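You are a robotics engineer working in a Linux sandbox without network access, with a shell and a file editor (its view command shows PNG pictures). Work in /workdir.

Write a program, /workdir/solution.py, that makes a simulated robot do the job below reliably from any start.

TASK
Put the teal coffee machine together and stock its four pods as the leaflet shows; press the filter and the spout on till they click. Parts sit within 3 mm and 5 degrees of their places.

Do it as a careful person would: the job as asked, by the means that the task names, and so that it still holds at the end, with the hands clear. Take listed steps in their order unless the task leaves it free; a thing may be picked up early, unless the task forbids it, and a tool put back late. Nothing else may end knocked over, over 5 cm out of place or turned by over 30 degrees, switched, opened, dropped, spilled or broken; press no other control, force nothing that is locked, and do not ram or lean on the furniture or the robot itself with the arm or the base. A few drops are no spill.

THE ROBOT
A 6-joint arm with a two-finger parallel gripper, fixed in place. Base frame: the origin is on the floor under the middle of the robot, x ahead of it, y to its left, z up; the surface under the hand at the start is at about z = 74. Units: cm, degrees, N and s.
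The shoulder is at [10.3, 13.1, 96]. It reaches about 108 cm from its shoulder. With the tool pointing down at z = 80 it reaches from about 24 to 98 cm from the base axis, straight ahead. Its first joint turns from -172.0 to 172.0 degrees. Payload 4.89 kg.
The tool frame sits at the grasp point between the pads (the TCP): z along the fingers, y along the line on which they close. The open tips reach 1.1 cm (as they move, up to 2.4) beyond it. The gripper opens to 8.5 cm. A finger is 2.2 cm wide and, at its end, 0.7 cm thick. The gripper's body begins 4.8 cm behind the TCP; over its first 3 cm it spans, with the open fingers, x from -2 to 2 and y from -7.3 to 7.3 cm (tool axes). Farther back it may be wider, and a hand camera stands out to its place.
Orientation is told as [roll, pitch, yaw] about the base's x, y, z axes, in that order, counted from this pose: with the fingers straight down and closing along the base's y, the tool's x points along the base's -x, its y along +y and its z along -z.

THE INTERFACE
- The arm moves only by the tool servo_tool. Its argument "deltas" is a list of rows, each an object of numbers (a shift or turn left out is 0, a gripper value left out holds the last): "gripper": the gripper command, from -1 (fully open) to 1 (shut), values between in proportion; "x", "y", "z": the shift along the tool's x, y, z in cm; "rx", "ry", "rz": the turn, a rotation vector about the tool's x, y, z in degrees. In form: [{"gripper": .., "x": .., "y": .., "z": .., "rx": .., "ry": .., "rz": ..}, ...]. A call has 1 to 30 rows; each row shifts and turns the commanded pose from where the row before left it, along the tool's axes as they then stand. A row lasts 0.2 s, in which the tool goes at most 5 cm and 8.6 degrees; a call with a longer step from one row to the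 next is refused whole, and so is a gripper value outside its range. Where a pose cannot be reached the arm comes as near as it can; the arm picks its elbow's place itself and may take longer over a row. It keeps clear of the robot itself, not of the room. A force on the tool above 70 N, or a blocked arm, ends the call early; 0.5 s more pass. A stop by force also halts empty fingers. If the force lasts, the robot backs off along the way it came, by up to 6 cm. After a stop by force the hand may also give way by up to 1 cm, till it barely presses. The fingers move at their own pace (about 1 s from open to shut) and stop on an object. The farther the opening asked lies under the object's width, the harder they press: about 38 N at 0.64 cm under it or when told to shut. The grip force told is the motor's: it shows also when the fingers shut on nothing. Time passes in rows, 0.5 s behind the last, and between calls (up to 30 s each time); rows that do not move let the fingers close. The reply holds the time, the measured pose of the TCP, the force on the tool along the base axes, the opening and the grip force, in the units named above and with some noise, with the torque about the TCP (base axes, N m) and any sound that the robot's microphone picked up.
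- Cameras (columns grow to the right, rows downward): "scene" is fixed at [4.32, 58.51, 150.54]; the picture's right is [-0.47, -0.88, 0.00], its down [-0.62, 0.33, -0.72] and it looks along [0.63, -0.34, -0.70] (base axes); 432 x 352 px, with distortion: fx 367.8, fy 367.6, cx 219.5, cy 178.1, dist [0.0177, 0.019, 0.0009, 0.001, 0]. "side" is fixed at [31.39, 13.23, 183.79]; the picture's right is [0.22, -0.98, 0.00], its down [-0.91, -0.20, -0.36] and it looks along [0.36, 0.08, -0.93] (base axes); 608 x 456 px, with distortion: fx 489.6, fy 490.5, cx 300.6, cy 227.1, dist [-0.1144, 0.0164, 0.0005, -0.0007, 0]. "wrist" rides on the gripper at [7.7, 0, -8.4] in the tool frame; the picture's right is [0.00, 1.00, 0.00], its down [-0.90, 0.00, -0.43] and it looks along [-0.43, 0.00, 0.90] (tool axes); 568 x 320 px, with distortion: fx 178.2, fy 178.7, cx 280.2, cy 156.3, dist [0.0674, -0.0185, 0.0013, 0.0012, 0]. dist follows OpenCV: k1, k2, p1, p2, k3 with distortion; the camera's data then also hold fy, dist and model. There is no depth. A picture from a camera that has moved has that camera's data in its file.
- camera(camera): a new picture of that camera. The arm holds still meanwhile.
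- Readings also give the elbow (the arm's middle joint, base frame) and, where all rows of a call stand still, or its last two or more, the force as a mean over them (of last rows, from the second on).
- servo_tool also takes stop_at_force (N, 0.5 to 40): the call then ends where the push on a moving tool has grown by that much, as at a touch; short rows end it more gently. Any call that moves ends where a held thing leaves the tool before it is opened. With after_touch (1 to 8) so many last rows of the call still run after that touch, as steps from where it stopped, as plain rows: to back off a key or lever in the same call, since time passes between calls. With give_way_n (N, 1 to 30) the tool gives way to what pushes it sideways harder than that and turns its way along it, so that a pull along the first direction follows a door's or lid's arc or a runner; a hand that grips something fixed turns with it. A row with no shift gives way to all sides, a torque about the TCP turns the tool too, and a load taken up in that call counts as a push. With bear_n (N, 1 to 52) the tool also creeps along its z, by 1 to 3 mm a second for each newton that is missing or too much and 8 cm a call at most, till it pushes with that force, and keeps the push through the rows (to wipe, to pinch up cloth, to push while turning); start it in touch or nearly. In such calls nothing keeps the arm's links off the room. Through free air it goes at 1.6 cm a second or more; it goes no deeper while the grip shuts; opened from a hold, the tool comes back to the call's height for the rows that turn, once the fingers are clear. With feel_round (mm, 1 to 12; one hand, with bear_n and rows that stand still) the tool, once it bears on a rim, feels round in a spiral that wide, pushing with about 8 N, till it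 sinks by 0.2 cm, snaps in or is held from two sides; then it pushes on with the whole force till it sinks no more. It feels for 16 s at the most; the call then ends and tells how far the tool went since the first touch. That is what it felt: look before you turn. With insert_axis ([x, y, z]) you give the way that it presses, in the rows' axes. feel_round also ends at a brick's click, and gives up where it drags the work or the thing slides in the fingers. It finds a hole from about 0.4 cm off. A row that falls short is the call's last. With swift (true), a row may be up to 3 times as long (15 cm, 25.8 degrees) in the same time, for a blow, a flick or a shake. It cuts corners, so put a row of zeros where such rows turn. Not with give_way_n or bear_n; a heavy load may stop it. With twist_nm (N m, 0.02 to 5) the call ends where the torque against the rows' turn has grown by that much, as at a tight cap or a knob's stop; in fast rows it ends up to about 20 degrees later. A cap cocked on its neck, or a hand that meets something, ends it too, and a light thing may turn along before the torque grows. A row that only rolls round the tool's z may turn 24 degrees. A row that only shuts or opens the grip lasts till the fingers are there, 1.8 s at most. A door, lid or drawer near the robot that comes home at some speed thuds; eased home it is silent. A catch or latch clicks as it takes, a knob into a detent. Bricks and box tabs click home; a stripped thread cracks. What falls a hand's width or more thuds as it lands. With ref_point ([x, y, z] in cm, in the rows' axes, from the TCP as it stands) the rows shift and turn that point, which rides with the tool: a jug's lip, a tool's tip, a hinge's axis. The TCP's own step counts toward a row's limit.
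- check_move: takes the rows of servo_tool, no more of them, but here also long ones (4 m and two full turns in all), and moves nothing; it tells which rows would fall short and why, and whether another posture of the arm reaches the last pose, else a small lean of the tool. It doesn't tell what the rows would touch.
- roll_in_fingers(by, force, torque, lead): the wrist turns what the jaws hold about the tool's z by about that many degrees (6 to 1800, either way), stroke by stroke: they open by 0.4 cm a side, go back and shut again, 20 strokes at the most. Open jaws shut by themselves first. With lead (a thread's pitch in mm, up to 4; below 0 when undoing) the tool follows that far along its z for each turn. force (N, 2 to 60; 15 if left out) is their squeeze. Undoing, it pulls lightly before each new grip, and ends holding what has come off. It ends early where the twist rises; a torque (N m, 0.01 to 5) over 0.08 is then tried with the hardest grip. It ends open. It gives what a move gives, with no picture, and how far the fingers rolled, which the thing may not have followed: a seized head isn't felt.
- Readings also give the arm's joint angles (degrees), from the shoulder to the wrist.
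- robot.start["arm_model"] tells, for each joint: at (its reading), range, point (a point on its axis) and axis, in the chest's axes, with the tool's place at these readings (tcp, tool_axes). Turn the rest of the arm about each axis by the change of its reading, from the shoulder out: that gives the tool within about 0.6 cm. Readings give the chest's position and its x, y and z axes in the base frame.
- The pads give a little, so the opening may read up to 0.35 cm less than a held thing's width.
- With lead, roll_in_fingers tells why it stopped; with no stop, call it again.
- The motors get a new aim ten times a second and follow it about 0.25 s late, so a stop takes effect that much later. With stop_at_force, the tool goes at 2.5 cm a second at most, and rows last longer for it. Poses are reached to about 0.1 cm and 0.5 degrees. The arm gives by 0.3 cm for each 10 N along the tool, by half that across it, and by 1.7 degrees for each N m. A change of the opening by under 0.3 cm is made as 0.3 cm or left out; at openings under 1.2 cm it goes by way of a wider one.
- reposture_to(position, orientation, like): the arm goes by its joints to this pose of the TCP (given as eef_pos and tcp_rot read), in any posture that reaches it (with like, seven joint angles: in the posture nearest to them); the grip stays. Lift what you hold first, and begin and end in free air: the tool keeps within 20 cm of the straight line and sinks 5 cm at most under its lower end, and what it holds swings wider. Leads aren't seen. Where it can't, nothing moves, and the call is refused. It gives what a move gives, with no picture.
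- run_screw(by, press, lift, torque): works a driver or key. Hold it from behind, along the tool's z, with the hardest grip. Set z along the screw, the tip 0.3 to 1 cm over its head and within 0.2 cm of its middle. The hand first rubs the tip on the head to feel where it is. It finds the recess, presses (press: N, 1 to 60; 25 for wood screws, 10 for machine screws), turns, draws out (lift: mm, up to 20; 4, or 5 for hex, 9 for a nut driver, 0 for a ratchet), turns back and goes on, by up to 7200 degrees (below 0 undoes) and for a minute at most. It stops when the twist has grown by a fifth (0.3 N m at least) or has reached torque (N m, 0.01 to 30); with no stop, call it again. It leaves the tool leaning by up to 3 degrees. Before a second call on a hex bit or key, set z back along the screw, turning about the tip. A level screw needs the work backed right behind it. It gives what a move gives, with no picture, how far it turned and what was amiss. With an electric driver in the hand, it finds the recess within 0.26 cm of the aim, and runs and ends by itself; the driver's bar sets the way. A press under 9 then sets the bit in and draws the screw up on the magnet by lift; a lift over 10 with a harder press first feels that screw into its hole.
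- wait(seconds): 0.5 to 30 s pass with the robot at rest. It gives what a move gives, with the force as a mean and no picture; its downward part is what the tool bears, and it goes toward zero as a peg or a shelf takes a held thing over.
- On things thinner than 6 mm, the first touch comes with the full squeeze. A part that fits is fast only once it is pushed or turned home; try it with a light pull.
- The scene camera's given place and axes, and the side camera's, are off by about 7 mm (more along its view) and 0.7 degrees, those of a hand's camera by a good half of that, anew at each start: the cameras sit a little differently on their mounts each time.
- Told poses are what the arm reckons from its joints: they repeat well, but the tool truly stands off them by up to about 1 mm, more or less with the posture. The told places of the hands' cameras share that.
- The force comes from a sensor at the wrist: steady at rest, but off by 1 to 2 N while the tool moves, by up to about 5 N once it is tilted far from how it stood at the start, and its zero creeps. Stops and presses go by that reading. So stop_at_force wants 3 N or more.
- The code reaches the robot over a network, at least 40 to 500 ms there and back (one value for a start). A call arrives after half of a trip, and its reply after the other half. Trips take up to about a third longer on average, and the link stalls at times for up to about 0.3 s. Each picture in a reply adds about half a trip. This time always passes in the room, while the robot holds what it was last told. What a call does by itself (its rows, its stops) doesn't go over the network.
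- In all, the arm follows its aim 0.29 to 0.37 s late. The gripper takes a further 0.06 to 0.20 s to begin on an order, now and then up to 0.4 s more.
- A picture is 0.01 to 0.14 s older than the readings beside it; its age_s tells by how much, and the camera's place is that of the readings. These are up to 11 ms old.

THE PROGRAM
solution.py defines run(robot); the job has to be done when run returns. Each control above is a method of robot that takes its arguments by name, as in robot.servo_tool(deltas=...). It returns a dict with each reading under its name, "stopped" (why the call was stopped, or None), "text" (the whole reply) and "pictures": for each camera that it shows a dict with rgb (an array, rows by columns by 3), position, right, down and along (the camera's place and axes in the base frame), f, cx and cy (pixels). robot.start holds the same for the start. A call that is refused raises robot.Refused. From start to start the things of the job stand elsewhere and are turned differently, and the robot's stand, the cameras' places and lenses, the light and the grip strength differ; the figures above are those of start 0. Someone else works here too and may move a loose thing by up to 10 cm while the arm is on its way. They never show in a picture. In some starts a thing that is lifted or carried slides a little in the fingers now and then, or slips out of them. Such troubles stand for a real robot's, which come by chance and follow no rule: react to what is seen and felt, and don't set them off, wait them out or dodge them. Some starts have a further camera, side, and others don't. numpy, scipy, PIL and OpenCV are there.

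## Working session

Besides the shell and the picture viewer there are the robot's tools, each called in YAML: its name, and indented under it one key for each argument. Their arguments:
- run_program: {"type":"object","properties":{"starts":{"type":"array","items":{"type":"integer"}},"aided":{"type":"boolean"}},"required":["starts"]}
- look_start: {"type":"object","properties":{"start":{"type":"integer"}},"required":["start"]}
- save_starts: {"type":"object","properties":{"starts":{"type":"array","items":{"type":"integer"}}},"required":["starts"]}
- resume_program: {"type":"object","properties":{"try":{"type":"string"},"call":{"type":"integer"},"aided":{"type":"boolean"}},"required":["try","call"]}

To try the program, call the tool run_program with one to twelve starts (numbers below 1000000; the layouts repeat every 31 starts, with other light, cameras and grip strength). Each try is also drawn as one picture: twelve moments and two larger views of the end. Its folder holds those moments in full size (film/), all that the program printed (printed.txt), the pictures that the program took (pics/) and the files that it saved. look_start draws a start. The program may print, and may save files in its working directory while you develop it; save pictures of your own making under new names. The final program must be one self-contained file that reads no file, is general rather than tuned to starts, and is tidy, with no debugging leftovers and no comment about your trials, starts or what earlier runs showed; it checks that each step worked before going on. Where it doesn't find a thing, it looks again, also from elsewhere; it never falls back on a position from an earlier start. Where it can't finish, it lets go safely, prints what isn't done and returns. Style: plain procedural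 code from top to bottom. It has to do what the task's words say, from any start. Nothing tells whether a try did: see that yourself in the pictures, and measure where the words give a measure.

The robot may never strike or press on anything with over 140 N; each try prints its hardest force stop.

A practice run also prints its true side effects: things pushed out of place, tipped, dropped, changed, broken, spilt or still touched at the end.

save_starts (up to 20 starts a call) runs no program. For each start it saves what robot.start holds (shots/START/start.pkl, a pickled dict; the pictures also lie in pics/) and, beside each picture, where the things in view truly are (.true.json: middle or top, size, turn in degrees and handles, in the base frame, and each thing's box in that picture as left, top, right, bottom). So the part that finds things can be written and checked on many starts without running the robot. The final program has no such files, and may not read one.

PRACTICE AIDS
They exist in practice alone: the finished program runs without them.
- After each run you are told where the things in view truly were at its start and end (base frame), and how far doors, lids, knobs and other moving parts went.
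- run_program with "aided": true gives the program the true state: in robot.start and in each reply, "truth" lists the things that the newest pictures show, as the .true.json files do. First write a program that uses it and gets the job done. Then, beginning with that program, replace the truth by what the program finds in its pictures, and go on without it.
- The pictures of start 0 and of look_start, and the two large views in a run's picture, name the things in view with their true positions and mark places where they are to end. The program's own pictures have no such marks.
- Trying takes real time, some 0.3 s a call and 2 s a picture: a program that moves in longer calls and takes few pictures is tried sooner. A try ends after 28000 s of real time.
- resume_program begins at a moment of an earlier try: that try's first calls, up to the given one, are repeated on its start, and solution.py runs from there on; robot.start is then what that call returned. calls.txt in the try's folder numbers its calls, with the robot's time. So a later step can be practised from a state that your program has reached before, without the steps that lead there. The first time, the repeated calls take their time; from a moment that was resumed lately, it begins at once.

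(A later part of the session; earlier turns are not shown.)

```bash
cd /workdir && cat src/30_arm.py src/40_camera.py
```

```text
# ---------------------------------------------------------------- the arm

SHOULDER = np.array([6.0, 0.0, 96.0])
UPPER, FORE, OFFSET, WRIST, HAND = 42.5, 39.2, 13.4, 10.0, 24.2
LOWEST = np.radians([-100, -45, 4, -40, 20, -164])
HIGHEST = np.radians([150, 108, 150, 250, 160, 164])
WIDEST = 8.5
DOWNWARD = np.diag([-1.0, 1.0, -1.0])


def arm_points(joints):
    """The tool's pose, the elbow, the forearm's end and the wrist's middle for joint angles."""
    q = np.moveaxis(joints, -1, 0)[..., None]
    out = X * np.cos(q[0]) + Y * np.sin(q[0])
    left = np.cross(Z, out)
    pitch = q[1] + q[2] - q[3]
    upper, fore, back, link = [out * np.sin(a) + Z * np.cos(a)
                               for a in (q[1], q[1] + q[2], pitch, pitch + np.pi / 2)]
    elbow = SHOULDER + UPPER * upper
    end = elbow + FORE * fore
    wrist = end + OFFSET * left + WRIST * link
    z = left * np.cos(q[4]) - back * np.sin(q[4])
    x = -link * np.cos(q[5]) - np.cross(z, link) * np.sin(q[5])
    tool = pose(wrist + HAND * z, np.stack([x, np.cross(z, x), z], -1))
    return SimpleNamespace(tool=tool, elbow=elbow, end=end, wrist=wrist, left=left, link=link)


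def joints_for(tools):
    """Joint angles for tool poses, and whether the arm can take them."""
    x, z = tools[..., :3, 0], tools[..., :3, 2]
    wrist = tools[..., :3, 3] - HAND * z - SHOULDER
    q0 = (np.arctan2(wrist[..., 1], wrist[..., 0])
          - np.arcsin(np.minimum(OFFSET / length(wrist[..., :2]), 1)))
    out = X * np.cos(q0)[..., None] + Y * np.sin(q0)[..., None]
    left = np.cross(Z, out)
    link = unit(np.cross(z, left))
    end = wrist - WRIST * link
    r, h = (end * out).sum(-1), end[..., 2]
    q2 = np.arccos(np.clip((r * r + h * h - UPPER ** 2 - FORE ** 2) / (2 * UPPER * FORE), -1, 1))
    q1 = np.arctan2(r, h) - np.arctan2(FORE * np.sin(q2), UPPER + FORE * np.cos(q2))
    q3 = q1 + q2 - np.arctan2(-link[..., 2], (link * out).sum(-1))
    q4 = np.arccos(np.clip((z * left).sum(-1), -1, 1))
    q5 = np.arctan2(-(x * np.cross(z, link)).sum(-1), -(x * link).sum(-1))
    joints = np.stack([q0, q1, q2, q3, q4, q5], -1)
    meets_body = (q0 > np.radians(24)) & (q1 < np.radians(-12))
    return joints, ((joints > LOWEST) & (joints < HIGHEST)).all(-1) & ~meets_body


def tip_depth(width):
    """How far the finger tips reach beyond the TCP at an opening."""
    return np.sqrt(5.75 ** 2 - (width / 2 - 0.57) ** 2) - 3.3


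def ball_row(a, b, radius, count):
    return np.c_[np.linspace(a, b, count), np.full(count, radius)]


@lru_cache(None)
def hand_balls(width):
    """Balls (x, y, z, radius) that fill the gripper and its camera at an opening."""
    tip, half = tip_depth(width), width / 2
    bend = np.interp(width, [0, WIDEST], [0.68, -0.12])
    knee_y, knee_z = 3.06 + 3.17 * np.cos(bend), -8.35 + 3.17 * np.sin(bend)
    balls = [ball_row([0, 0, -10.2], [0, 0, -26], 3.95, 8),
             ball_row([4.5, 0, -11.5], [6.5, 0, -10.5], 1.1, 2),
             ball_row([-4.3, 0, -9.3], [-4.3, 0, -11.7], 2.2, 2), [[8.3, 0, -9.7, 2.4]]]
    for s in (-1, 1):
        pad = s * (half + 0.38)
        balls += [ball_row([x, pad, tip - 0.35], [x, pad, tip - 3.6], 0.38, 6)
                  for x in (-0.75, 0, 0.75)]
        for x in (-0.7, 0.7):
            balls += [ball_row([x, s * (half + 0.9), tip - 3.2], [x, s * (half + 2.4), tip - 5], 0.7, 3),
                      ball_row([x, s * (half + 2.5), tip - 5.9], [x, s * knee_y, knee_z], 0.75, 4)]
        balls += [ball_row([x, s * (half + 0.75), tip - 4.45], [x, s * 1.6, -7.4], 0.7, 4)
                  for x in (-1.3, 0, 1.3)]
        balls += [[[0, s * 4.4, -8.2, 1.3], [0, s * 1.3, -7.0, 2.1]]]
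    return np.concatenate(balls)


def gap_to(blocks, T, centres, radii):
    """For each row of balls, its least distance from the blocks at T (exact below 6 cm)."""
    gaps = np.full(centres.shape[:2], 6.0)
    for solid in blocks:
        near = length(centres - apply(T, solid.centre)) < solid.radius + radii + 6
        if near.any():
            local = apply(inverse(T), centres[near])
            distance = distance_to(solid, local) - np.broadcast_to(radii, near.shape)[near]
            gaps[near] = np.minimum(gaps[near], distance)
    return gaps.min(1)


def bench(w):
    """The frame of table and wall, at the leaflet's foot."""
    return w.where['leaflet'] @ inverse(LEAFLET_LEAN)


def room_for(w, centres, radii, ignore=()):
    """For each row of balls, its least distance from the known things and the wall."""
    gap = gap_to(ROOM, bench(w), centres, radii) if 'leaflet' in w.where else np.full(len(centres), 6.0)
    low, high = centres.min((0, 1)) - 6 - np.max(radii), centres.max((0, 1)) + 6 + np.max(radii)
    for name, T in w.where.items():
        thing = MODELS[name]
        middle = apply(T, thing.centre)
        if name not in ignore and length(middle - middle.clip(low, high)) < thing.radius:
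            gap = np.minimum(gap, gap_to(thing.blocks, T, centres, radii))
    return gap


def clearance(w, tools, width, load=None, ignore=()):
    """The room left round arm, hand and load at each tool pose; -9 where the arm can't go."""
    joints, able = joints_for(tools)
    gaps = np.full(len(tools), -9.0)
    if not able.any():
        return gaps
    tools, arm = tools[able], arm_points(joints[able])
    balls = hand_balls(round(width, 1))
    if load is not None:
        balls = np.r_[balls, np.c_[load, np.zeros(len(load))]]
    forearm = np.linspace(arm.elbow, arm.end, 10, axis=1)[:, 3:]
    links = np.stack([arm.end + k * arm.left for k in (-2.5, 4, 7.5, 10.5)]
                     + [arm.wrist - k * arm.link for k in (3.3, 6.6, 10, 12.5)], 1)
    centres = np.concatenate([apply(tools, balls[:, :3]), forearm, links], 1)
    radii = np.r_[balls[:, 3], np.full(15, 4.6)]
    gap = (centres[..., 2] - radii).min(1) - w.floor
    own = apply(tools, [[0, 0, 0], [0, 0, -9], [8, 0, -10]])
    gap = np.minimum(gap, length(own[:, :, None] - forearm[:, None]).min((1, 2)) - 10)
    gap = np.minimum(gap, length(own[..., :2] - SHOULDER[:2]).min(1) - 24)
    free = gap > -0.5
    if free.any():
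        gap[free] = np.minimum(gap[free], room_for(w, centres[free], radii, ignore))
    gaps[able] = gap
    return gaps


def load_points(w):
    """Points on the held part, in the tool's frame."""
    if w.held is None:
        return None
    thing = MODELS[w.held.name]
    return apply(w.held.pose, np.r_[thing.corners[::3], thing.skin.at[::4]])


def note_reply(w, reply):
    """Keep the newest readings, and notice if the held part is gone."""
    w.reply = reply
    rotation = Rotation.from_euler('xyz', reply['tcp_rot'], degrees=True).as_matrix() @ DOWNWARD
    w.tool = pose(reply['eef_pos'], rotation)
    w.width = float(np.clip(reply['gripper_width'], 0, WIDEST))
    w.clicked |= bool(re.search('heard:.*(snap|click)', reply['text']))
    if w.held and ('left the tool' in reply['text'] or w.width < w.held.width / 2 - 0.3):
        name, w.held = w.held.name, None
        w.hint[name] = w.tool[:3, 3]
        raise Trouble(f'the {name} slipped out of the fingers')


def servo(w, tools, settle=2, **options):
    """Send the tool through these poses, one per row.  False if it was stopped on the way.

    w.aim follows the commanded pose, which the arm meets only to about a millimetre."""
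    tools = list(tools) + [tools[-1]] * settle
    for first in range(0, len(tools), 30):
        way = [w.aim] + tools[first:first + 30]
        rows = [dict(zip(('x', 'y', 'z', 'rx', 'ry', 'rz'), step_between(a, b).tolist()))
                for a, b in zip(way, way[1:])]
        reply = w.robot.servo_tool(deltas=rows, **options)
        w.aim = way[-1]
        if reply['stopped']:
            fine = np.concatenate([straight(a, b, 20) for a, b in zip(way, way[1:])])
            w.aim = fine[length(fine[:, :3, 3] - reply['eef_pos']).argmin()]
        note_reply(w, reply)
        if reply['stopped']:
            break
    if length(w.tool[:3, 3] - w.aim[:3, 3]) > 0.18 or angle_between(w.tool, w.aim) > 0.8:
        w.aim = w.tool
    return not reply['stopped']


def slide(w, goal, stride, **options):
    """Move in a straight line, in rows no longer than stride."""
    step = step_between(w.aim, goal)
    count = int(max(length(step[:3]) / stride, length(step[3:]) / min(4 * stride, 7))) + 1
    return servo(w, straight(w.aim, goal, count)[1:], **options)


def set_opening(w, width):
    command = float(np.clip(1 - 2 * width / WIDEST, -1, 1))
    note_reply(w, w.robot.servo_tool(deltas=[{'gripper': command}]))


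def way_up(tool, direction):
    """Poses that rise from a tool pose, drawn in where the arm would be over-stretched."""
    tools = [tool]
    while tools[-1][2, 3] < TABLE + 42 and len(tools) < 90:
        inward = unit((SHOULDER - tools[-1][:3, 3]) * [1, 1, 0])
        rise = direction if len(tools) < 16 else Z
        options = shifted(tools[-1], 0.6 * unit(rise + np.arange(0, 3, 0.25)[:, None] * inward))
        able = joints_for(options)[1]
        if not able.any():
            break
        tools.append(options[able.argmax()])
    return np.array(tools)


def joint_line(a, b):
    ends = joints_for(np.array([a, b]))[0]
    count = int(np.abs(ends[1] - ends[0]) @ [90, 80, 60, 30, 30, 14] / 0.8) + 2
    tools = arm_points(np.linspace(*ends, count)).tool
    tools[0], tools[-1] = a, b
    return tools


def lowered(w, tools):
    """The same way, with the load no higher over the things than it needs to be."""
    heights, drops = tools[:, 2, 3], np.arange(1.0, 24)
    below = shifted(tools[:, None], -drops[:, None] * Z).reshape(-1, 4, 4)
    free = clearance(w, below, w.width, load_points(w)).reshape(len(tools), -1) > 2.5
    need = heights - np.cumprod(free, 1).sum(1)
    need[[0, -1]] = heights[[0, -1]]
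    apart = length(tools[:, None, :2, 3] - tools[:, :2, 3]) + angle_between(tools[:, None], tools) / 30
    return shifted(tools, np.minimum((need - 1.5 * apart).max(1) - heights, 0)[:, None] * Z)


def plan_path(w, goal):
    """Up, across and down to the goal: tool poses and the room at each, or None."""
    def room(tools):
        return clearance(w, tools, w.width, load_points(w))

    ends = []
    for tool in (w.aim, goal):
        ways = []
        for direction in (Z, -tool[:3, 2]):
            tools = way_up(tool, direction)
            gaps = room(tools)
            free = np.argmin(np.r_[gaps >= min(gaps[0] - 0.15, 0.5), False])
            ways.append((tools[:max(free, 1)], gaps[:max(free, 1)]))
        ends.append(max(ways, key=lambda way: way[0][-1, 2, 3] + 2 * way[1][:12].clip(0, 2).mean())[0])
    up, down = ends
    for margin in (3.5, 1.2):
        for height in np.arange(min(up[0, 2, 3], down[0, 2, 3]), TABLE + 46, 3.0):
            i, j = [min(np.searchsorted(way[:, 2, 3], height), len(way) - 1) for way in (up, down)]
            across = joint_line(up[i], down[j])
            gaps = room(across)
            from_end = 0.8 * np.minimum(np.arange(len(gaps)), np.arange(len(gaps))[::-1])
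            least = max(min(gaps[0], gaps[-1]) - 0.2, 0.5)
            if (gaps >= np.minimum(margin, least + 0.1 * from_end)).all():
                tools = np.concatenate([up[:i], across, down[:j][::-1]])
                tools = lowered(w, tools) if w.held else tools
                return tools, room(tools)
    return None


def travel(w, goal, feeling=0):
    """Go to a tool pose round the things, slowly where they are near.  False if there is no way.

    For about the last feeling cm, a touch stops the arm."""
    path = plan_path(w, goal)
    if path is None:
        return False
    tools, gaps = path
    stride = np.clip(0.6 * minimum_filter1d(gaps, 7), 0.6, 3.0 if w.held else 4.0)
    steps = np.maximum(length(np.diff(tools[:, :3, 3], axis=0)),
                       angle_between(tools[1:], tools[:-1]) * stride.max() / 7.5) + 1e-6
    along = np.r_[0, np.cumsum(steps)]
    stride = np.minimum(stride, 0.7 + 0.6 * np.minimum(along, along[-1] - along))
    clock = np.r_[0, np.cumsum(steps / stride[1:])]
    marks = np.interp(np.linspace(0, clock[-1], int(clock[-1]) + 2)[1:], clock, np.arange(len(tools)))
    rows = []
    for mark in marks[:-1]:
        k = int(mark)
        rows.append(straight(tools[k], tools[k + 1], 50)[round(50 * (mark - k))])
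    rows = np.array(rows + [goal])
    swift = np.argmax(np.r_[length(rows[:, :3, 3] - goal[:3, 3]) < feeling, True])
    for part, options in ((rows[:swift], {}), (rows[swift:], {'stop_at_force': 9})):
        if len(part) and not servo(w, part, **options) and length(w.tool[:3, 3] - goal[:3, 3]) > 0.5:
            raise Trouble(f"the arm was stopped on its way ({w.reply['stopped']})")
    return True

# ---------------------------------------------------------------- the hand camera


def project(w, view, points):
    """Pixels of points in a view, and whether the view shows them clear of the hand."""
    local = apply(inverse(view.tool @ w.mount), points)
    depth = np.maximum(local[..., 2], 0.4 * length(local))
    x, y = local[..., 0] / depth, local[..., 1] / depth
    k1, k2, p1, p2, k3 = view.distortion
    rr = x * x + y * y
    stretch = 1 + rr * (k1 + rr * (k2 + rr * k3))
    u = (x * stretch + 2 * p1 * x * y + p2 * (rr + 2 * x * x)) * view.lens[0, 0] + view.lens[0, 2]
    v = (y * stretch + 2 * p2 * x * y + p1 * (rr + 2 * y * y)) * view.lens[1, 1] + view.lens[1, 2]
    rows, columns = view.free.shape
    shown = view.free[v.round().clip(0, rows - 1).astype(int), u.round().clip(0, columns - 1).astype(int)]
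    return np.stack([u, v], -1).astype(np.float32), shown & (depth == local[..., 2])


def eye_of(w, view):
    return (view.tool @ w.mount)[:3, 3]


def sample(image, pixels):
    return cv2.remap(image, pixels, None, cv2.INTER_LINEAR, borderMode=cv2.BORDER_REPLICATE)


def view_from(w, picture):
    """A picture of the hand camera, with the tool's pose and the pixels the hand leaves free."""
    rows, columns = picture['rgb'].shape[:2]
    lens = np.array([[picture['f'], 0, picture['cx']],
                     [0, picture.get('fy', picture['f']), picture['cy']], [0, 0, 1]])
    distortion = np.array(picture.get('dist', np.zeros(5)), float)
    grid = np.mgrid[0.5:rows:2, 0.5:columns:2][::-1].reshape(2, -1).T
    rays = unit(np.c_[cv2.undistortPoints(grid[:, None], lens, distortion)[:, 0], np.ones(len(grid))])
    balls = hand_balls(round(w.width, 1))
    centres = apply(inverse(w.mount), balls[:, :3])
    seen = centres[:, 2] > balls[:, 3] * 0.5
    limits = np.sqrt((length(centres) ** 2 - (balls[:, 3] + w.mount_doubt) ** 2).clip(0))
    covered = (rays @ centres[seen].T > limits[seen]).any(1).reshape((rows + 1) // 2, -1)
    free = cv2.resize((~covered).astype(np.uint8), (columns, rows), interpolation=cv2.INTER_NEAREST)
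    free = cv2.erode(free, np.ones((5, 5)), borderValue=0).astype(bool)
    image = cv2.GaussianBlur(picture['rgb'].astype(np.float32), (0, 0), 0.5)
    return SimpleNamespace(tool=w.tool, lens=lens, distortion=distortion, free=free, image=image,
                           load={w.held.name: w.tool @ w.held.pose} if w.held else {})


def look(w):
    return view_from(w, w.robot.camera(camera='wrist')['pictures']['wrist'])


def hidden(eye, points, where):
    """Which points the things at these poses hide from the eye."""
    out = np.zeros(len(points), bool)
    if not len(points):
        return out
    middle = points.mean(0)
    spread = length(points - middle).max()
    for name, T in where.items():
        thing = MODELS[name]
        centre = apply(T, thing.centre)
        share = np.clip((centre - middle) @ (eye - middle) / length(eye - middle) ** 2, 0, 1)
        if length(middle + share * (eye - middle) - centre) < thing.radius + spread:
            back = inverse(T)
            for solid in thing.blocks:
                if solid.colour != 'clear':
                    out[~out] = hidden_by(solid, apply(back, eye), apply(back, points[~out]))
    return out


def look_at(w, point, distance, elevation, unlike=(), side=None, wrist=None, ignore=()):
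    """Move the camera to where it sees a point from about that far and that high, and look.

    It keeps away from the directions of the views in unlike, near the direction side and
    near the wrist angle wrist."""
    azimuth, rise, scale, roll = [a.ravel() for a in np.meshgrid(
        np.arange(0, 360, 30), np.clip(elevation + np.array([0, -12, 12, -25, 25, -40]), 12, 89),
        [1, 1.25, 1.6], np.arange(0, 360, 30))]
    facing = turn(Z, azimuth) @ turn(Y, 90.0 + rise) @ turn(Z, roll)
    towards = facing[:, :, 2]
    eyes = point - towards * (distance * scale)[:, None]
    tools = pose(eyes, facing @ turn(X, -8.0)) @ inverse(w.mount)
    joints, able = joints_for(tools)
    cost = (np.abs(rise - elevation) / 12 + 4 * (scale - 1) + 1.5 * (1 + tools[:, 2, 2])
            + np.abs(joints - joints_for(w.aim)[0]) @ [0.5, 0.5, 0.3, 0.3, 0.3, 0.3])
    for view in unlike:
        cost += 5 * np.exp(8 * (towards @ unit(point - eye_of(w, view)) - 1))
    if side is not None:
        cost += 8 * (1 + towards @ side)
    if wrist is not None:
        cost += 2 * np.abs(joints[:, 5] - np.radians(wrist))
    order = np.argsort(cost)
    order = order[able[order]][:600]
    others = {name: T for name, T in w.where.items() if name not in ignore}
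    order = order[clearance(w, tools[order], w.width, load_points(w)) > 2.0]
    for k in [k for k in order[:150] if not hidden(eyes[k], point[None], others)[0]][:4]:
        if travel(w, tools[k]):
            return look(w)
    raise OutOfReach('no place to look from can be reached')


def look_round(w, point, distance, elevations):
    """Views of a point from different sides, as many of them as can be had."""
    views = []
    for elevation in elevations:
        with suppress(OutOfReach):
            views.append(look_at(w, point, distance, elevation, views, ignore=w.where))
    return views
```

```bash
cd /workdir && cat src/50_vision.py src/55_find.py
```

```text
# ---------------------------------------------------------------- seeing the things

COLOURS = {   # ranges of hue (degrees, from -30), saturation and value
    'black': (-30, 330, 0, 1, 0, 0.33), 'grey': (-30, 330, 0, 0.27, 0.14, 0.8),
    'white': (-30, 330, 0, 0.42, 0.42, 1), 'red': (-30, 14, 0.45, 1, 0.2, 1),
    'orange': (14, 40, 0.5, 1, 0.15, 1), 'gold': (31, 60, 0.42, 1, 0.25, 1),
    'green': (80, 155, 0.3, 1, 0.12, 1), 'teal': (145, 210, 0.17, 1, 0.05, 0.7),
    'clear': (110, 235, 0.04, 0.65, 0.2, 1), 'blue': (200, 240, 0.35, 1, 0.15, 1),
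    'purple': (250, 320, 0.25, 1, 0.12, 1), 'table': (10, 70, 0.06, 0.9, 0.36, 1)}


def has_colour(rgb, colour):
    hue, saturation, value = cv2.split(cv2.cvtColor(rgb.clip(0, 255) / 255, cv2.COLOR_RGB2HSV))
    channels = ((hue + 30) % 360 - 30, saturation, value)
    limits = COLOURS[colour]
    return np.all([(c >= low) & (c <= high)
                   for c, low, high in zip(channels, limits[::2], limits[1::2])], 0)


def unhidden(w, view, name, T, points):
    """Pixels of a thing's points, and which of them the view shows."""
    pixels, shown = project(w, view, points)
    shown[shown] = ~hidden(eye_of(w, view), points[shown], {**w.where, **view.load, name: T})
    return pixels, shown


def skin_in(w, view, name, T):
    """Pixels of the points on a thing's faces, and which of them show and face the camera."""
    skin = MODELS[name].skin
    points = apply(T, skin.at)
    pixels, shown = unhidden(w, view, name, T, points)
    return pixels, shown & ((unit(eye_of(w, view) - points) @ T[:3, :3] * skin.normal).sum(1) > 0.4)


def edge_profiles(w, view, name, T, reach):
    """The picture's contrast across each visible piece of a thing's outline, in half pixels."""
    edges, camera = MODELS[name].edges, view.tool @ w.mount
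    sight = apply(inverse(T), camera[:3, 3]) - edges.at
    chosen = np.nonzero((sight * edges.first).sum(1) * (sight * edges.second).sum(1) < 0)[0]
    points = apply(T, edges.at[chosen])
    pixels, shown = unhidden(w, view, name, T, points)
    chosen, points, pixels = chosen[shown], points[shown], pixels[shown]
    if len(chosen) < 4:
        return None
    tangent = project(w, view, points + 0.1 * edges.along[chosen] @ T[:3, :3].T)[0] - pixels
    weight = np.minimum(10 * length(tangent) * edges.length[chosen], 4)
    tangent = unit(tangent)
    normal = tangent[:, ::-1] * [1, -1]
    local = apply(inverse(camera), points)
    slope = np.c_[normal, -(normal * local[:, :2]).sum(1) / local[:, 2]] * view.lens[0, 0] / local[:, 2:]
    across = np.arange(-reach - 0.5, reach + 0.6, 0.5)[:, None] * normal[:, None] + pixels[:, None]
    strips = [cv2.remap(view.image, (across + k * tangent[:, None]).astype(np.float32), None,
                        cv2.INTER_CUBIC, borderMode=cv2.BORDER_REPLICATE) for k in (-1, 0, 1)]
    strip = sum(strips) / 3
    contrast = length(strip[:, 2:] - strip[:, :-2])
    lengthwise = length(strips[2] - strips[0])[:, 1:-1] / 2
    crest = contrast / (maximum_filter1d(contrast, 7, axis=1) + 1e-6)
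    return SimpleNamespace(points=points, slope=slope @ camera[:3, :3].T, weight=weight, contrast=contrast,
                           ridge=crest ** 3 * ((contrast - lengthwise - 1) / (contrast + 4)).clip(0))


def outline_in(w, views, name, T, reach):
    """The edge profiles of all views together, or None where none shows the thing."""
    parts = [vars(p) for p in (edge_profiles(w, view, name, T, reach) for view in views) if p]
    return parts and SimpleNamespace(**{k: np.concatenate([p[k] for p in parts]) for k in parts[0]})


def nearest_edges(seen):
    """For each profile, how many pixels off its edge lies and how far it is to be trusted."""
    offsets = (np.arange(seen.ridge.shape[1]) - seen.ridge.shape[1] // 2) / 2
    peak = (seen.ridge * np.exp(-offsets ** 2 / 8))[:, 1:-1].argmax(1) + 1
    rows = np.arange(len(peak))
    a, b, c = [seen.contrast[rows, peak + k] for k in (-1, 0, 1)]
    offset = offsets[peak] + 0.25 * np.clip((c - a) / np.maximum(2 * b - a - c, 1e-3), -2, 2)
    return offset, seen.weight * seen.ridge[rows, peak] / (1 + (offset / 0.8) ** 2)


def levers(seen, centre):
    """Pixels by which each edge moves for a cm of shift and a degree of turn about a centre."""
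    return np.c_[seen.slope, np.radians(np.cross(seen.points - centre, seen.slope))]


def refine(w, views, name, T, spread, frame=np.eye(3), pivot=None):
    """Fit a thing's outline to the views.  spread: the doubt in shift and turn along frame."""
    pivot = MODELS[name].centre if pivot is None else pivot
    scale = np.kron(np.eye(2), frame) * np.asarray(spread, float)
    seen = outline_in(w, views, name, T, 1)
    if not seen:
        return T
    reach = int(np.clip(2.5 * length(levers(seen, apply(T, pivot)) @ scale).max(), 3, 30))
    seen = outline_in(w, views, name, T, reach)
    effect = (2 * levers(seen, apply(T, pivot)) @ scale).astype(np.float32)
    random, best = np.random.default_rng(0), np.zeros(6)
    for width in (1.2, 0.5, 0.2):
        ridge = gaussian_filter1d(seen.ridge, 0.5 + 0.15 * reach * width, axis=1)
        trials = best + width * random.normal(size=(500, 6)) * (np.arange(500) > 0)[:, None]
        columns = (effect @ trials.T + 2 * reach + 0.5).astype(int).clip(0, 4 * reach)
        votes = seen.weight @ np.take_along_axis(ridge, columns, 1) / seen.weight.sum()
        best = trials[(votes - 0.003 * (trials ** 2).sum(1)).argmax()]
    for _ in range(3):
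        fitted = nudged(T, scale @ best, pivot)
        seen = outline_in(w, views, name, fitted, 3)
        if not seen:
            return T
        offset, trust = nearest_edges(seen)
        effect = levers(seen, apply(fitted, pivot)) @ scale
        weighted = 0.25 * effect.T * trust
        best = best + np.linalg.solve(weighted @ effect + np.eye(6), weighted @ offset - best)
    return nudged(T, scale @ best, pivot)


def likeness(w, views, name, T):
    """How well the views bear out a thing at a pose: 0 to 1, and how many pixels of outline show."""
    seen = outline_in(w, views, name, T, 3)
    if not seen:
        return 0.0, 0.0
    edges = np.average(seen.ridge[:, 5:8].max(1), weights=seen.weight)
    skin, right = MODELS[name].skin, [np.ones(1)]
    for view in views:
        pixels, shown = skin_in(w, view, name, T)
        for colour in set(skin.colour[shown]) & set(COLOURS):
            right.append(has_colour(sample(view.image, pixels[None, shown & (skin.colour == colour)]), colour)[0])
    return edges * min(1.0, 0.2 + np.concatenate(right).mean()), seen.weight.sum()


@lru_cache(None)
def resting_poses(name):
    """The ways a thing can rest on a level surface at z = 0, the most upright first."""
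    thing = MODELS[name]
    if name == 'leaflet':
        return [LEAFLET_LEAN]
    hull = ConvexHull(thing.corners)
    found = []
    for plane in sorted(np.unique(hull.equations.round(4), axis=0).tolist(), key=lambda p: p[2]):
        down = unit(plane[:3])
        T = pose(-plane[3] * Z - swing(down, -Z) @ thing.centre * [1, 1, 0], swing(down, -Z))
        corners = apply(T, thing.corners)
        feet = corners[corners[:, 2] < 0.06, :2] - apply(T, thing.balance)[:2]
        steady = ConvexHull(feet, qhull_options='QJ').equations[:, 2].max() < -0.05
        alike = [(spins(thing.turns)[:, :3, :3] @ -other[2, :3] @ down).max() > 0.97 for other in found]
        if steady and not any(alike):
            found.append(T)
    return found + [pose(STAND * Z)] * (name == 'spout')


@lru_cache(None)
def top_view(name, index):
    """Edge points with their heading, and coloured points, of a resting thing from above."""
    thing, T = MODELS[name], resting_poses(name)[index]
    edges, skin, up = thing.edges, thing.skin, T[2, :3]
    first, second = edges.first @ up, edges.second @ up
    rim = (np.maximum(first, second) > 0.15) & (np.minimum(first, second) <= 0.15)
    rim &= (np.abs(edges.along @ up) < 0.9) & ~hidden(500 * Z, apply(T, edges.at), {name: T})
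    total = np.cumsum(edges.length * rim)
    count = int(min(10 + 12 * thing.radius, 200))
    chosen = np.searchsorted(total, (np.arange(count) + 0.5) * total[-1] / count)
    along = edges.along[chosen] @ T[:3, :3].T
    top = (skin.normal @ up > 0.4) & np.isin(skin.colour, list(COLOURS))
    top = np.nonzero(top & ~hidden(500 * Z, apply(T, skin.at), {name: T}))[0]
    alike = [top[skin.colour[top] == colour] for colour in set(skin.colour[top])]
    patches = [(apply(T, skin.at[group[::len(group) // 16 + 1]]), skin.colour[group[0]]) for group in alike]
    return apply(T, edges.at[chosen]), np.degrees(np.arctan2(along[:, 1], along[:, 0])), patches


def flat_pictures(w, views, centre, half, cell, height):
    """The views laid on a level square round centre, each with the trust due to its cells."""
    steps = np.arange(-half, half + 1) * cell
    grid = np.stack(np.broadcast_arrays(centre[0] + steps, centre[1] + steps[:, None], height), -1)
    images, trusts = [], []
    for view in views:
        pixels, shown = project(w, view, grid)
        sight = eye_of(w, view) - grid
        images.append(sample(view.image, pixels))
        trusts.append(shown * sight[..., 2].clip(0) ** 4 / length(sight) ** 6)
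    trusts = np.array(trusts, np.float32)
    return images, trusts / (trusts.sum(0) + 1e-9)


def edge_field(image):
    """Edge strength and direction as complex numbers whose angle is twice the edge's heading."""
    gx, gy = cv2.Sobel(image, -1, 1, 0, scale=1 / 8), cv2.Sobel(image, -1, 0, 1, scale=1 / 8)
    field = (gy * gy - gx * gx).sum(-1) - 2j * (gx * gy).sum(-1)
    return field / (np.abs(field) + 8 * np.sqrt(np.abs(field)) + 16)


def candidates(w, views, names, centre, radius, fallen=False, floor=TABLE + TRAY / 2):
    """Likely poses of things resting within radius of centre: (score, name, pose), best first."""
    size = max(MODELS[name].radius for name in names)
    cell = max(0.3, size / 30)
    inner, border = int(radius / cell), int(1.5 * size / cell) + 2

    @lru_cache(None)
    def level(k):
        images, trusts = flat_pictures(w, views, centre, inner + border, cell, floor + 2 * cell * k)
        return images, trusts, sum(edge_field(image) * t for image, t in zip(images, trusts))

    @lru_cache(None)
    def layer(k, cue):
        images, trusts, field = level(k)
        if cue in COLOURS:
            return sum(has_colour(image, cue) * t for image, t in zip(images, trusts))
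        facing = (field * np.exp(-2j * np.radians(15 * cue))).real.astype(np.float32)
        return cv2.GaussianBlur(facing, (0, 0), 0.6)

    def mean_over(points, cues):
        total = np.zeros((2 * inner + 1, 2 * inner + 1), np.float32)
        for (x, y, k), cue in zip(np.rint(points / [cell, cell, 2 * cell]).astype(int).tolist(), cues):
            total += layer(k, cue)[border + y:border + y + len(total), border + x:border + x + len(total)]
        return total / len(points)

    found = []
    for name in names:
        thing = MODELS[name]
        for index, rest in enumerate(resting_poses(name)[:None if fallen or name in TOPPLY else 1]):
            points, headings, patches = top_view(name, index)
            period = 360 / thing.turns if abs(rest[2, 2]) > 0.999 else 360
            yaws = np.arange(0, period, 15 if period == 15 else min(130 * cell / thing.radius, 15))
            scores = []
            for yaw, spin in zip(yaws, turn(Z, yaws)):
                score = mean_over(points @ spin.T, (np.rint((headings + yaw) / 15).astype(int) % 12).tolist())
                for spots, colour in patches:
                    share = mean_over(spots @ spin.T, [colour] * len(spots))
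                    score *= (0.1 + 0.9 * share) ** (0.75 / len(patches))
                scores.append(score)
            score, best_yaw = np.max(scores, 0), yaws[np.argmax(scores, 0)]
            for _ in range(3):
                y, x = np.unravel_index(score.argmax(), score.shape)
                at = [centre[0] + (x - inner) * cell, centre[1] + (y - inner) * cell, floor]
                found.append((score[y, x] * (1 if rest[2, 2] > 0.9 else 0.55), name, pose(at, turn(Z, best_yaw[y, x])) @ rest))
                cv2.circle(score, (int(x), int(y)), 6, -1, -1)
    return sorted(found, key=lambda item: -item[0])


def calibrate(w, views, names):
    """Fit the camera's seat on the hand, so that all views agree on where the things are."""
    scale = np.r_[0.4, 0.4, 0.8, 0.5, 0.5, 0.5, np.tile([1, 1, 0.3, 0.3, 0.3, 3], len(names))]
    total = np.zeros(len(scale))
    for first in (True, False, False, False):
        normal, pull = np.eye(len(scale)), -total
        for k, name in enumerate(names, 1):
            T = w.where[name]
            for view in views:
                own = T
                if first and name == 'machine':
                    own = refine(w, [view], name, T, [0.5, 0.5, 0.4, 0.7, 0.7, 1])
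                seen = edge_profiles(w, view, name, own, 3)
                if seen:
                    offset, trust = nearest_edges(seen)
                    offset += (seen.slope * (seen.points - apply(T @ inverse(own), seen.points))).sum(1)
                    camera = view.tool @ w.mount
                    effect = np.zeros((len(offset), len(scale)))
                    effect[:, :6] = -levers(seen, camera[:3, 3]) @ np.kron(np.eye(2), camera[:3, :3])
                    effect[:, 6 * k:6 * k + 6] = levers(seen, T[:3, 3])
                    weighted = 0.25 * (effect * scale).T * trust
                    normal, pull = normal + weighted @ effect * scale, pull + weighted @ offset
        step = np.linalg.solve(normal, pull)
        total = total + step
        steps = (scale * step).reshape(-1, 6)
        w.mount = w.mount @ nudged(np.eye(4), steps[0])
        w.where.update({name: nudged(w.where[name], step) for name, step in zip(names, steps[1:])})


def overlap(name, T, other, place):
    """How deep two things at these poses would reach into each other."""
    return max(-distance_to(solid, apply(inverse(A) @ B, MODELS[b].skin.at)).min()
               for a, A, b, B in ((name, T, other, place), (other, place, name, T))
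               for solid in MODELS[a].blocks)


def matches(w, views, names, centre, radius, fallen=False, floor=TABLE + TRAY / 2):
    """The things' likely poses near centre, fitted to the views: (merit, name, pose)."""
    found, tried = [], dict.fromkeys(names, 0)
    for score, name, T in candidates(w, views, names, centre, radius, fallen, floor) if views else ():
        tried[name] += 1
        if score > 0.1 and tried[name] <= 6:
            size, lean = max(0.3, MODELS[name].radius / 20), 4 if fallen or name == 'spout' else 0.7
            spread = [size, size, 0.2 + lean / 30, lean, lean, min(4, 40 / MODELS[name].radius)]
            T = refine(w, views, name, T, spread)
            fit, pixels = likeness(w, views, name, T)
            found.append((fit * np.sqrt(score) * pixels / np.hypot(pixels, 60), name, T))
    return found


def markings(w, views, name, T):
    """How well the views bear out the part's marks at a pose; below 0 if they are missing."""
    depths = []
    for at, normal, aside, shade in MARKS.get(name, ()):
        points = apply(T, np.array(at) + np.outer(np.arange(-6, 7) / 4, aside) + 0.04 * normal)
        for view in views:
            if unit(eye_of(w, view) - points[6]) @ T[:3, :3] @ normal > 0.3:
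                pixels, shown = unhidden(w, view, name, T, points)
                light = (sample(view.image, pixels[None])[0].sum(1) + 15) ** -shade
                if shown[4:9].all():
                    depths.append(1 - min(1, (light[4:9] / np.minimum(light[:5], light[8:])).min()))
    return (sum(depths) - 0.1 * len(depths)) / (len(depths) + 2)


def best_fit(w, views, name, T):
    """A part's pose, tried at various leans and in every way round that fills the same space."""
    def fitted(start):
        fit = refine(w, views, name, start, [0.4, 0.4, 0.4, 6, 6, 5])
        fit = refine(w, views, name, fit, [0.15, 0.15, 0.15, 2, 2, 2])
        return likeness(w, views, name, fit)[0] + markings(w, views, name, fit), fit

    thing, flips = MODELS[name], [np.eye(3)]
    size = np.ptp(thing.corners, axis=0)
    for flip in Rotation.create_group('O').as_matrix():
        known = [np.abs(spin[:3, :3] - other.T @ flip).max() < 0.1 for other in flips for spin in spins(thing.turns)]
        if not any(known) and (np.abs(np.abs(flip) @ size - size) < 0.3 * size).all():
            flips.append(flip)
    leans = turn(np.r_[[Z], np.eye(3), -np.eye(3)], np.array([0] + [22] * 6))
    for turns in (leans, flips, leans):
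        starts = T @ pose(thing.centre) @ pose(rotation=turns) @ pose(-thing.centre)
        T = max(map(fitted, starts), key=lambda pair: pair[0])[1]
    return T


def note_place(w, name, T):
    """Keep where a thing is.  What is seated on the machine goes with the machine."""
    w.where[name] = T
    if name == 'machine':
        w.where.update({part: T @ place for part, place in w.seated.items()})


def has_room(w, name, T):
    """Whether a thing can be at a pose without reaching into another."""
    return all(overlap(name, T, other, place) < 0.35 for other, place in w.where.items()
               if other != name and not (name == 'machine' and other in w.seated)
               and length(place[:3, 3] - T[:3, 3]) < 2 * (MODELS[name].radius + MODELS[other].radius))


def adopt(w, found, least):
    """Take the best matches first, each thing once, and none where another thing is."""
    taken = []
    for merit, name, T in sorted(found, key=lambda item: -item[0]):
        if merit > least and name not in taken and has_room(w, name, T):
            note_place(w, name, T)
            taken.append(name)
    return taken


def table_spots(w, step, inset):
    """A grid of points on the table."""
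    xs, ys = [np.arange(low + inset, high - inset + 0.1, step) for low, high in TABLE_TOP]
    return apply(bench(w), [(x, y, 0) for x in xs for y in ys]) * [1, 1, 0] + TABLE * Z


def sightings(w, views, name, centre, radius):
    """Where near centre the views suggest that a thing rests, on the table or on the machine."""
    if name in ('machine', 'leaflet'):
        return matches(w, views, [name], centre, radius, floor=TABLE)
    found = matches(w, views, [name], centre, radius, fallen=True)
    if length((centre - w.where['machine'][:3, 3])[:2]) < radius + 18:
        found += matches(w, views, [name], centre, radius, True, TABLE + PLATE + 0.2)
    return found


def best_sighting(w, views, name, centre):
    """The one match near centre that close views bear out best, in a list; empty if there is none."""
    found = [item for item in sightings(w, views, name, centre, 5) if has_room(w, *item[1:])]
    found = sorted(found, key=lambda item: -item[0])[:1]
    if not found or name not in STEPS:
        return found
    merit, _, T = found[0]
    fitted = best_fit(w, views, name, T)
    gain = (likeness(w, views, name, fitted)[0] + 0.05) / (likeness(w, views, name, T)[0] + 0.05)
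    return [(merit * gain, name, fitted)]


def search(w, name, near, everywhere=True):
    """Look for a thing round a point, then all over the table.  Returns the views that show it."""
    thing, spots = MODELS[name], table_spots(w, 17, 8)
    spots = spots[np.argsort(length(spots - near))] if everywhere else []
    seen, checked, doubtful = [], [], []
    for spot in [near * [1, 1, 0] + TABLE * Z, *spots]:
        seen += look_round(w, spot + 3 * Z, 24 + thing.radius, [85] if seen else [85, 60])
        for merit, _, T in sorted(sightings(w, seen[-4:], name, spot, 18), key=lambda item: -item[0])[:2]:
            centre = apply(T, thing.centre)
            if merit > 0.07 and has_room(w, name, T) and all(length(centre - c) > 3 for c in checked):
                checked.append(centre)
                views = look_round(w, centre, 16 + 1.2 * thing.radius, [80, 55, 55])
                found = best_sighting(w, views, name, centre)
                if adopt(w, found, 0.25):
                    return views
                doubtful += [(item, views) for item in found]
    for item, views in sorted(doubtful, key=lambda pair: -pair[0][0]):
        if adopt(w, [item], 0.13):
            return views
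    return None


def review(w, view, skip=()):
    """Find again whatever this view shows to have left its place."""
    for name in [name for name in w.where if name not in w.seated and name not in skip]:
        thing, T = MODELS[name], w.where[name]
        shown = unhidden(w, view, name, T, apply(T, thing.skin.at))[1].mean()
        if shown > 0.2 and length(eye_of(w, view) - T[:3, 3]) < 30 + thing.radius:
            fitted = refine(w, [view], name, T, [0.15, 0.15, 0.1, 0.2, 0.2, 1])
            if likeness(w, [view], name, fitted)[0] < 0.2:
                search(w, name, apply(T, thing.centre), everywhere=False)


def survey(w):
    """Find the machine and the leaflet, calibrate the camera on the machine, and find the parts."""
    views = []
    for bearings in ((-38, 0, 38), (76, 19, -19, -76)):
        for bearing in bearings:
            if travel(w, pose(rotation=turn(Z, bearing)) @ pose((52, 0, TABLE + 36), turn(Y, -20) @ DOWNWARD)):
                views.append(look(w))
        for name in ('machine', 'leaflet'):
            adopt(w, matches(w, views, [name], (55, 0), 70, floor=TABLE), 0.2)
        if len(w.where) == 2:
            break
    else:
        raise Trouble('the machine and its leaflet were not both found')

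    w.floor = TABLE + 16
    for _ in range(4):
        middle, close = apply(w.where['machine'], 4 * Z), []
        for wrist, elevation in ((-110, 60), (0, 85), (110, 60), (0, 45)):
            close.append(look_at(w, middle, 27, elevation, close, wrist=wrist, ignore=['machine']))
        adopt(w, matches(w, close, ['machine'], middle, 14, floor=TABLE), 0.1)
        told_mount = w.mount
        calibrate(w, close, ['machine'])
        if min(likeness(w, [view], 'machine', w.where['machine'])[0] for view in close) > 0.35:
            break
        w.mount = told_mount

    found, beside = [], apply(inverse(bench(w)), middle)[0]
    for side in (-1, 1):
        tray = [view for x, y in ((28, -26), (28, -10), (41, -8), (41, -24))
                for view in look_round(w, apply(bench(w), (beside + side * x, y, 4)), 26, [85])]
        found += matches(w, tray, list(STEPS), apply(bench(w), (beside + side * 34, -18, 0)), 27)
        close += tray
    adopt(w, found, 0.11)
    calibrate(w, close, [name for name in w.where if name != 'leaflet'])
    adopt(w, matches(w, views + close, ['leaflet'], bench(w)[:3, 3], 6, floor=TABLE), 0.2)
    w.mount_doubt = 0.2
    for name in [name for name in STEPS if name not in w.where]:
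        guesses = [(merit, T[:3, 3]) for merit, _, T in matches(w, views + close, [name], (55, 0), 70)
                   if has_room(w, name, T)]
        if not search(w, name, max(guesses + [(0.05, middle)], key=lambda guess: guess[0])[1]):
            raise Trouble(f'the {name} was not found')
    w.floor = TABLE + TRAY
```

```bash
cd /workdir && cat src/60_plan.py
```

```text
# ---------------------------------------------------------------- choosing a grasp

PAD = 1.1           # half the width of a finger pad


def variants(name, T):
    """The poses that a part's symmetry makes alike.  A round part gets one with a level x axis."""
    turns = MODELS[name].turns
    roll = np.degrees(np.arctan2(-T[2, 0], T[2, 1])) if turns == ROUND and abs(T[2, 2]) < 0.95 else 0.0
    return T @ pose(rotation=turn(Z, roll)) @ spins(turns)


def flat_face(solid, across):
    """Points in a block's middle plane over which its face towards across is flat."""
    axes = [np.linspace(-h, h, 1 + 2 * int(h / step + 0.5)) if not a and h > 0 else [0]
            for h, step, a in zip(solid.half - 0.08, (0.25, 0.25, 0.1), across)]
    points = solid.centre + np.stack(np.meshgrid(*axes), -1).reshape(-1, 3)
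    return points[distance_to(solid, points + across * solid.half) < 0.004]


def pad_places(face, across, tilts):
    """Ways to lay a pad on a face: its tip, the direction it points, and the points it covers."""
    for tilt in tilts:
        inward = turn(across, tilt) @ -(X if across[2] else Z)
        sideways = np.cross(across, inward)
        aside, ahead = face @ sideways, face @ inward
        for offset in 0.6 * np.arange(-12, 13) + aside.mean():
            under = np.abs(aside - offset) < PAD - 0.25
            for depth in (0.7, 1.0, 1.4, 1.9, 2.5) if under.any() else ():
                tip = ahead[under].min() + depth
                yield offset * sideways + tip * inward, inward, face[under & (ahead < tip - 0.15)]


def skewed(tools, degrees):
    """Tool poses turned about the upright through the middle of their pads."""
    middle = tools[..., :3, 3] + tools[..., :3, 2]
    return pose(middle) @ pose(rotation=turn(Z, degrees)) @ pose(-middle) @ tools


def own_room(thing, tools, width, opening):
    """The room between the part and the open hand, where the tips will be once it shuts."""
    balls = hand_balls(round(opening, 1))
    centres = apply(tools, balls[:, :3] + (tip_depth(width) - tip_depth(opening)) * Z)
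    return gap_to(thing.blocks, np.eye(4), centres, balls[:, 3])


@lru_cache(None)
def grasps_of(name):
    """The grasps of a part, in groups of one width: tool poses in the part's frame, and costs."""
    thing, groups = MODELS[name], []
    for solid, across, penalty in thing.holds:
        width = round(2 * solid.half @ across, 2)
        if width > WIDEST - 0.45:
            continue
        lopsided = thing.turns == 1 or solid.centre[:2].any()
        tilts = np.arange(-172.5 if lopsided else 0, 181, 7.5)
        tools, costs = [], []
        for tip, inward, patch in pad_places(flat_face(solid, across), across,
                                             [0] if across[2] and thing.turns == ROUND else tilts):
            middle = patch.mean(0)
            spread = length(patch - middle).mean()
            lever = length((middle - thing.balance) * [1, 1, 0.1])
            for y in (across, -across) if spread > 0.17 else ():
                tools.append(pose(tip - tip_depth(width) * inward + across * (solid.centre @ across),
                                  np.c_[np.cross(y, inward), y, inward]))
                costs.append(0.6 / spread + 0.35 * lever + penalty + 3 * (width > 7) + 10 * (width > 7.7))
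        tools, costs = np.array(tools), np.array(costs)
        clean = own_room(thing, tools, width, width) > -0.22
        tools, costs = tools[clean], costs[clean]
        for skew in (0, 7, -7, 14, -14, 20, -20) if name == 'tank' and not penalty else (0,):
            opening = min(width + 1.8 + abs(skew) / 10, WIDEST)
            room = own_room(thing, skewed(tools, skew), width, opening)
            total = costs + 2 * (0.4 - room).clip(0) + abs(skew) / 3
            groups.append(SimpleNamespace(width=width, opening=opening, skew=skew,
                                          tools=tools[room > 0.2], costs=total[room > 0.2]))
    return groups


@lru_cache(None)
def landings(name):
    """Poses on a surface at z = 0 from which a part settles safely when it is let go.

    Their costs favour those that leave it upright, then those from which it has little to tip."""
    thing, poses, costs = MODELS[name], [], []
    axes = turn(Z, np.arange(0, 360, 45)) @ X
    for rest in resting_poses(name)[:-1 if name == 'spout' else None]:
        corners = apply(rest, thing.corners) - apply(rest, thing.balance)
        rolls = thing.turns == ROUND and abs(rest[2, 2]) < 0.9
        frail = (corners[:, 2].min() < -0.75 * thing.radius or rolls) and rest[2, 2] < 0.9
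        alike = [rest] if abs(rest[2, 2]) > 0.999 else variants(name, rest)[::1 + thing.turns // ROUND]
        for lean, axis in [(0, X)] + [(lean, axis) for lean in range(10, 70, 10) for axis in axes]:
            lifts = -(turn(axis, np.arange(0, lean + 16, 5.0))[:, 2] @ corners.T).min(1)
            if lean == 0 or (np.diff(lifts) > 0).all():
                leaning = pose(rotation=turn(axis, lean))
                middle, low = apply(leaning @ rest, thing.centre), apply(leaning @ rest, thing.corners)[:, 2].min()
                poses += list(shifted(leaning, -np.r_[middle[:2], low]) @ alike)
                costs += [(tilt_of(rest) / 28) ** 2 + lean / 8 + 8 * frail] * len(alike)
    return np.array(poses), np.array(costs)


def landing_costs(name, grasps, opening):
    """The cost of each landing for each grasp; infinite where the hand would meet the table."""
    poses, costs = landings(name)
    balls, table = hand_balls(round(opening, 1)), []
    for T, cost in zip(poses, costs):
        upward = (T @ grasps)[:, 2]
        lowest = (upward[:, :3] @ balls[:, :3].T - balls[:, 3]).min(1) + upward[:, 3]
        table.append(np.where((lowest > 0.25) & (upward[:, 2] < -0.3), cost + 5 * (1 + upward[:, 2]), np.inf))
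    return np.transpose(table)


def posture_cost(tools):
    """How awkward the arm stands at tool poses; infinite where it can't take them."""
    joints, able = joints_for(tools)
    q = np.degrees(joints)
    cost = ((1 + tools[..., 2, 2]) * 4 + np.hypot(tools[..., 0, 2], tools[..., 1, 2])
            + (25 - q[..., 2]).clip(0) / 12 + (np.abs(q[..., 5]) - 135).clip(0) / 20
            + (np.abs(q[..., 4] - 90) - 45).clip(0) / 15)
    return np.where(able, cost, np.inf)


def crowding(w, name, stops, opening, cost):
    """Add to cost for tight room at each of the stops; infinite where there is none."""
    gaps = np.where(np.isfinite(cost), 9.0, -9.0)
    for tools in stops:
        alive = gaps > 0.15
        gaps[alive] = np.minimum(gaps[alive], clearance(w, tools[alive], opening, ignore=[name]))
    return np.where(gaps > 0.15, cost + 2.5 * (1.2 - gaps).clip(0) ** 2, np.inf)


def plan_move(w, name, direct):
    """The best grasp that takes a part to its seat (direct) or else to a landing; None if none."""
    thing, rise = MODELS[name], STEPS[name].depth + 1.2
    starts = variants(name, w.where[name])
    places = STEPS[name].place @ spins(thing.turns)
    best = SimpleNamespace(cost=np.inf)
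    for group in grasps_of(name):
        if group.costs.min() > best.cost:
            continue
        picks = skewed(starts @ group.tools[:, None], group.skew)
        pick_cost = posture_cost(picks)
        for balked in w.balked:
            pick_cost += 3 * (angle_between(picks, balked) + 10 * length((picks - balked)[..., :3, 3]) < 25)
        puts = w.where['machine'] @ places @ group.tools[:, None]
        release = min(group.width + 1, WIDEST)
        put_cost = posture_cost(puts) if direct else landing_costs(name, group.tools, release)
        bound = group.costs + pick_cost.min(1) + put_cost.min(1)
        for batch in np.array_split(np.argsort(bound), 1 + pick_cost.size // 250):
            batch = batch[bound[batch] < best.cost]
            if not len(batch):
                break
            closing = tip_depth(group.width) - tip_depth(group.opening)
            a = crowding(w, name, [picks[batch] @ pose(k * Z) for k in (closing, -2, -4.5)],
                         group.opening, pick_cost[batch])
            if group.skew:
                turned = (picks[batch] @ inverse(group.tools[batch, None])).reshape(-1, 4, 4)
                room = room_for(w, apply(turned, thing.skin.at), 0.0, [name])
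                a[room.reshape(a.shape) < 0.3] = np.inf
            total = group.costs[batch, None] + a.min(1, keepdims=True) + put_cost[batch]
            if direct:
                stops = [shifted(puts[batch], k * Z) for k in (0, rise / 2, rise, rise + 3)]
                total = crowding(w, name, stops, release - 0.2, total)
            i, j = np.unravel_index(total.argmin(), total.shape)
            if total[i, j] < best.cost:
                best = SimpleNamespace(cost=total[i, j], group=group, grasp=group.tools[batch[i]],
                                       pick=picks[batch[i], a[i].argmin()], place=places[j] if direct else None)
    return best if np.isfinite(best.cost) else None


def bare_spots(w, name, shun=None):
    """A few spots within easy reach where pictures show a bare surface with room for the part."""
    size = MODELS[name].radius
    spots = table_spots(w, 2, size + 4)
    room = room_for(w, (spots + 2 * Z)[:, None], size + 4, [name])
    cost = (np.abs(length((spots - SHOULDER)[:, :2]) - 60).clip(8) / 2 - room
            + length(spots - w.where.get(name, w.tool)[:3, 3]) / 8)
    if shun is not None:
        cost += (size + 16 - length(spots - shun)).clip(0)
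    centre = spots[cost.argmin()]
    views = look_round(w, centre, 30, [85, 70])
    if not views:
        raise Trouble('no bare spot can be seen')
    images, trusts = flat_pictures(w, views, centre, 90, 0.3, TABLE)
    rough = 0.5 * (1 - trusts.sum(0))
    for image, trust in zip(images, trusts):
        edges = np.abs(edge_field(cv2.GaussianBlur(image, (0, 0), 0.7)))
        rough += trust * (4 * (edges - 0.4).clip(0) + ~has_colour(image, 'table'))
    disc = cv2.getStructuringElement(cv2.MORPH_ELLIPSE, (2 * int((size + 2.5) / 0.3) + 1,) * 2)
    rough = cv2.filter2D(np.pad(rough, 1, constant_values=1), -1, disc / disc.sum(),
                         borderType=cv2.BORDER_REPLICATE)
    x, y = (np.rint((spots - centre)[:, :2] / 0.3).astype(int) + 91).clip(0, 182).T
    return spots[np.argsort(cost + 150 * rough[y, x])[:4]]
```

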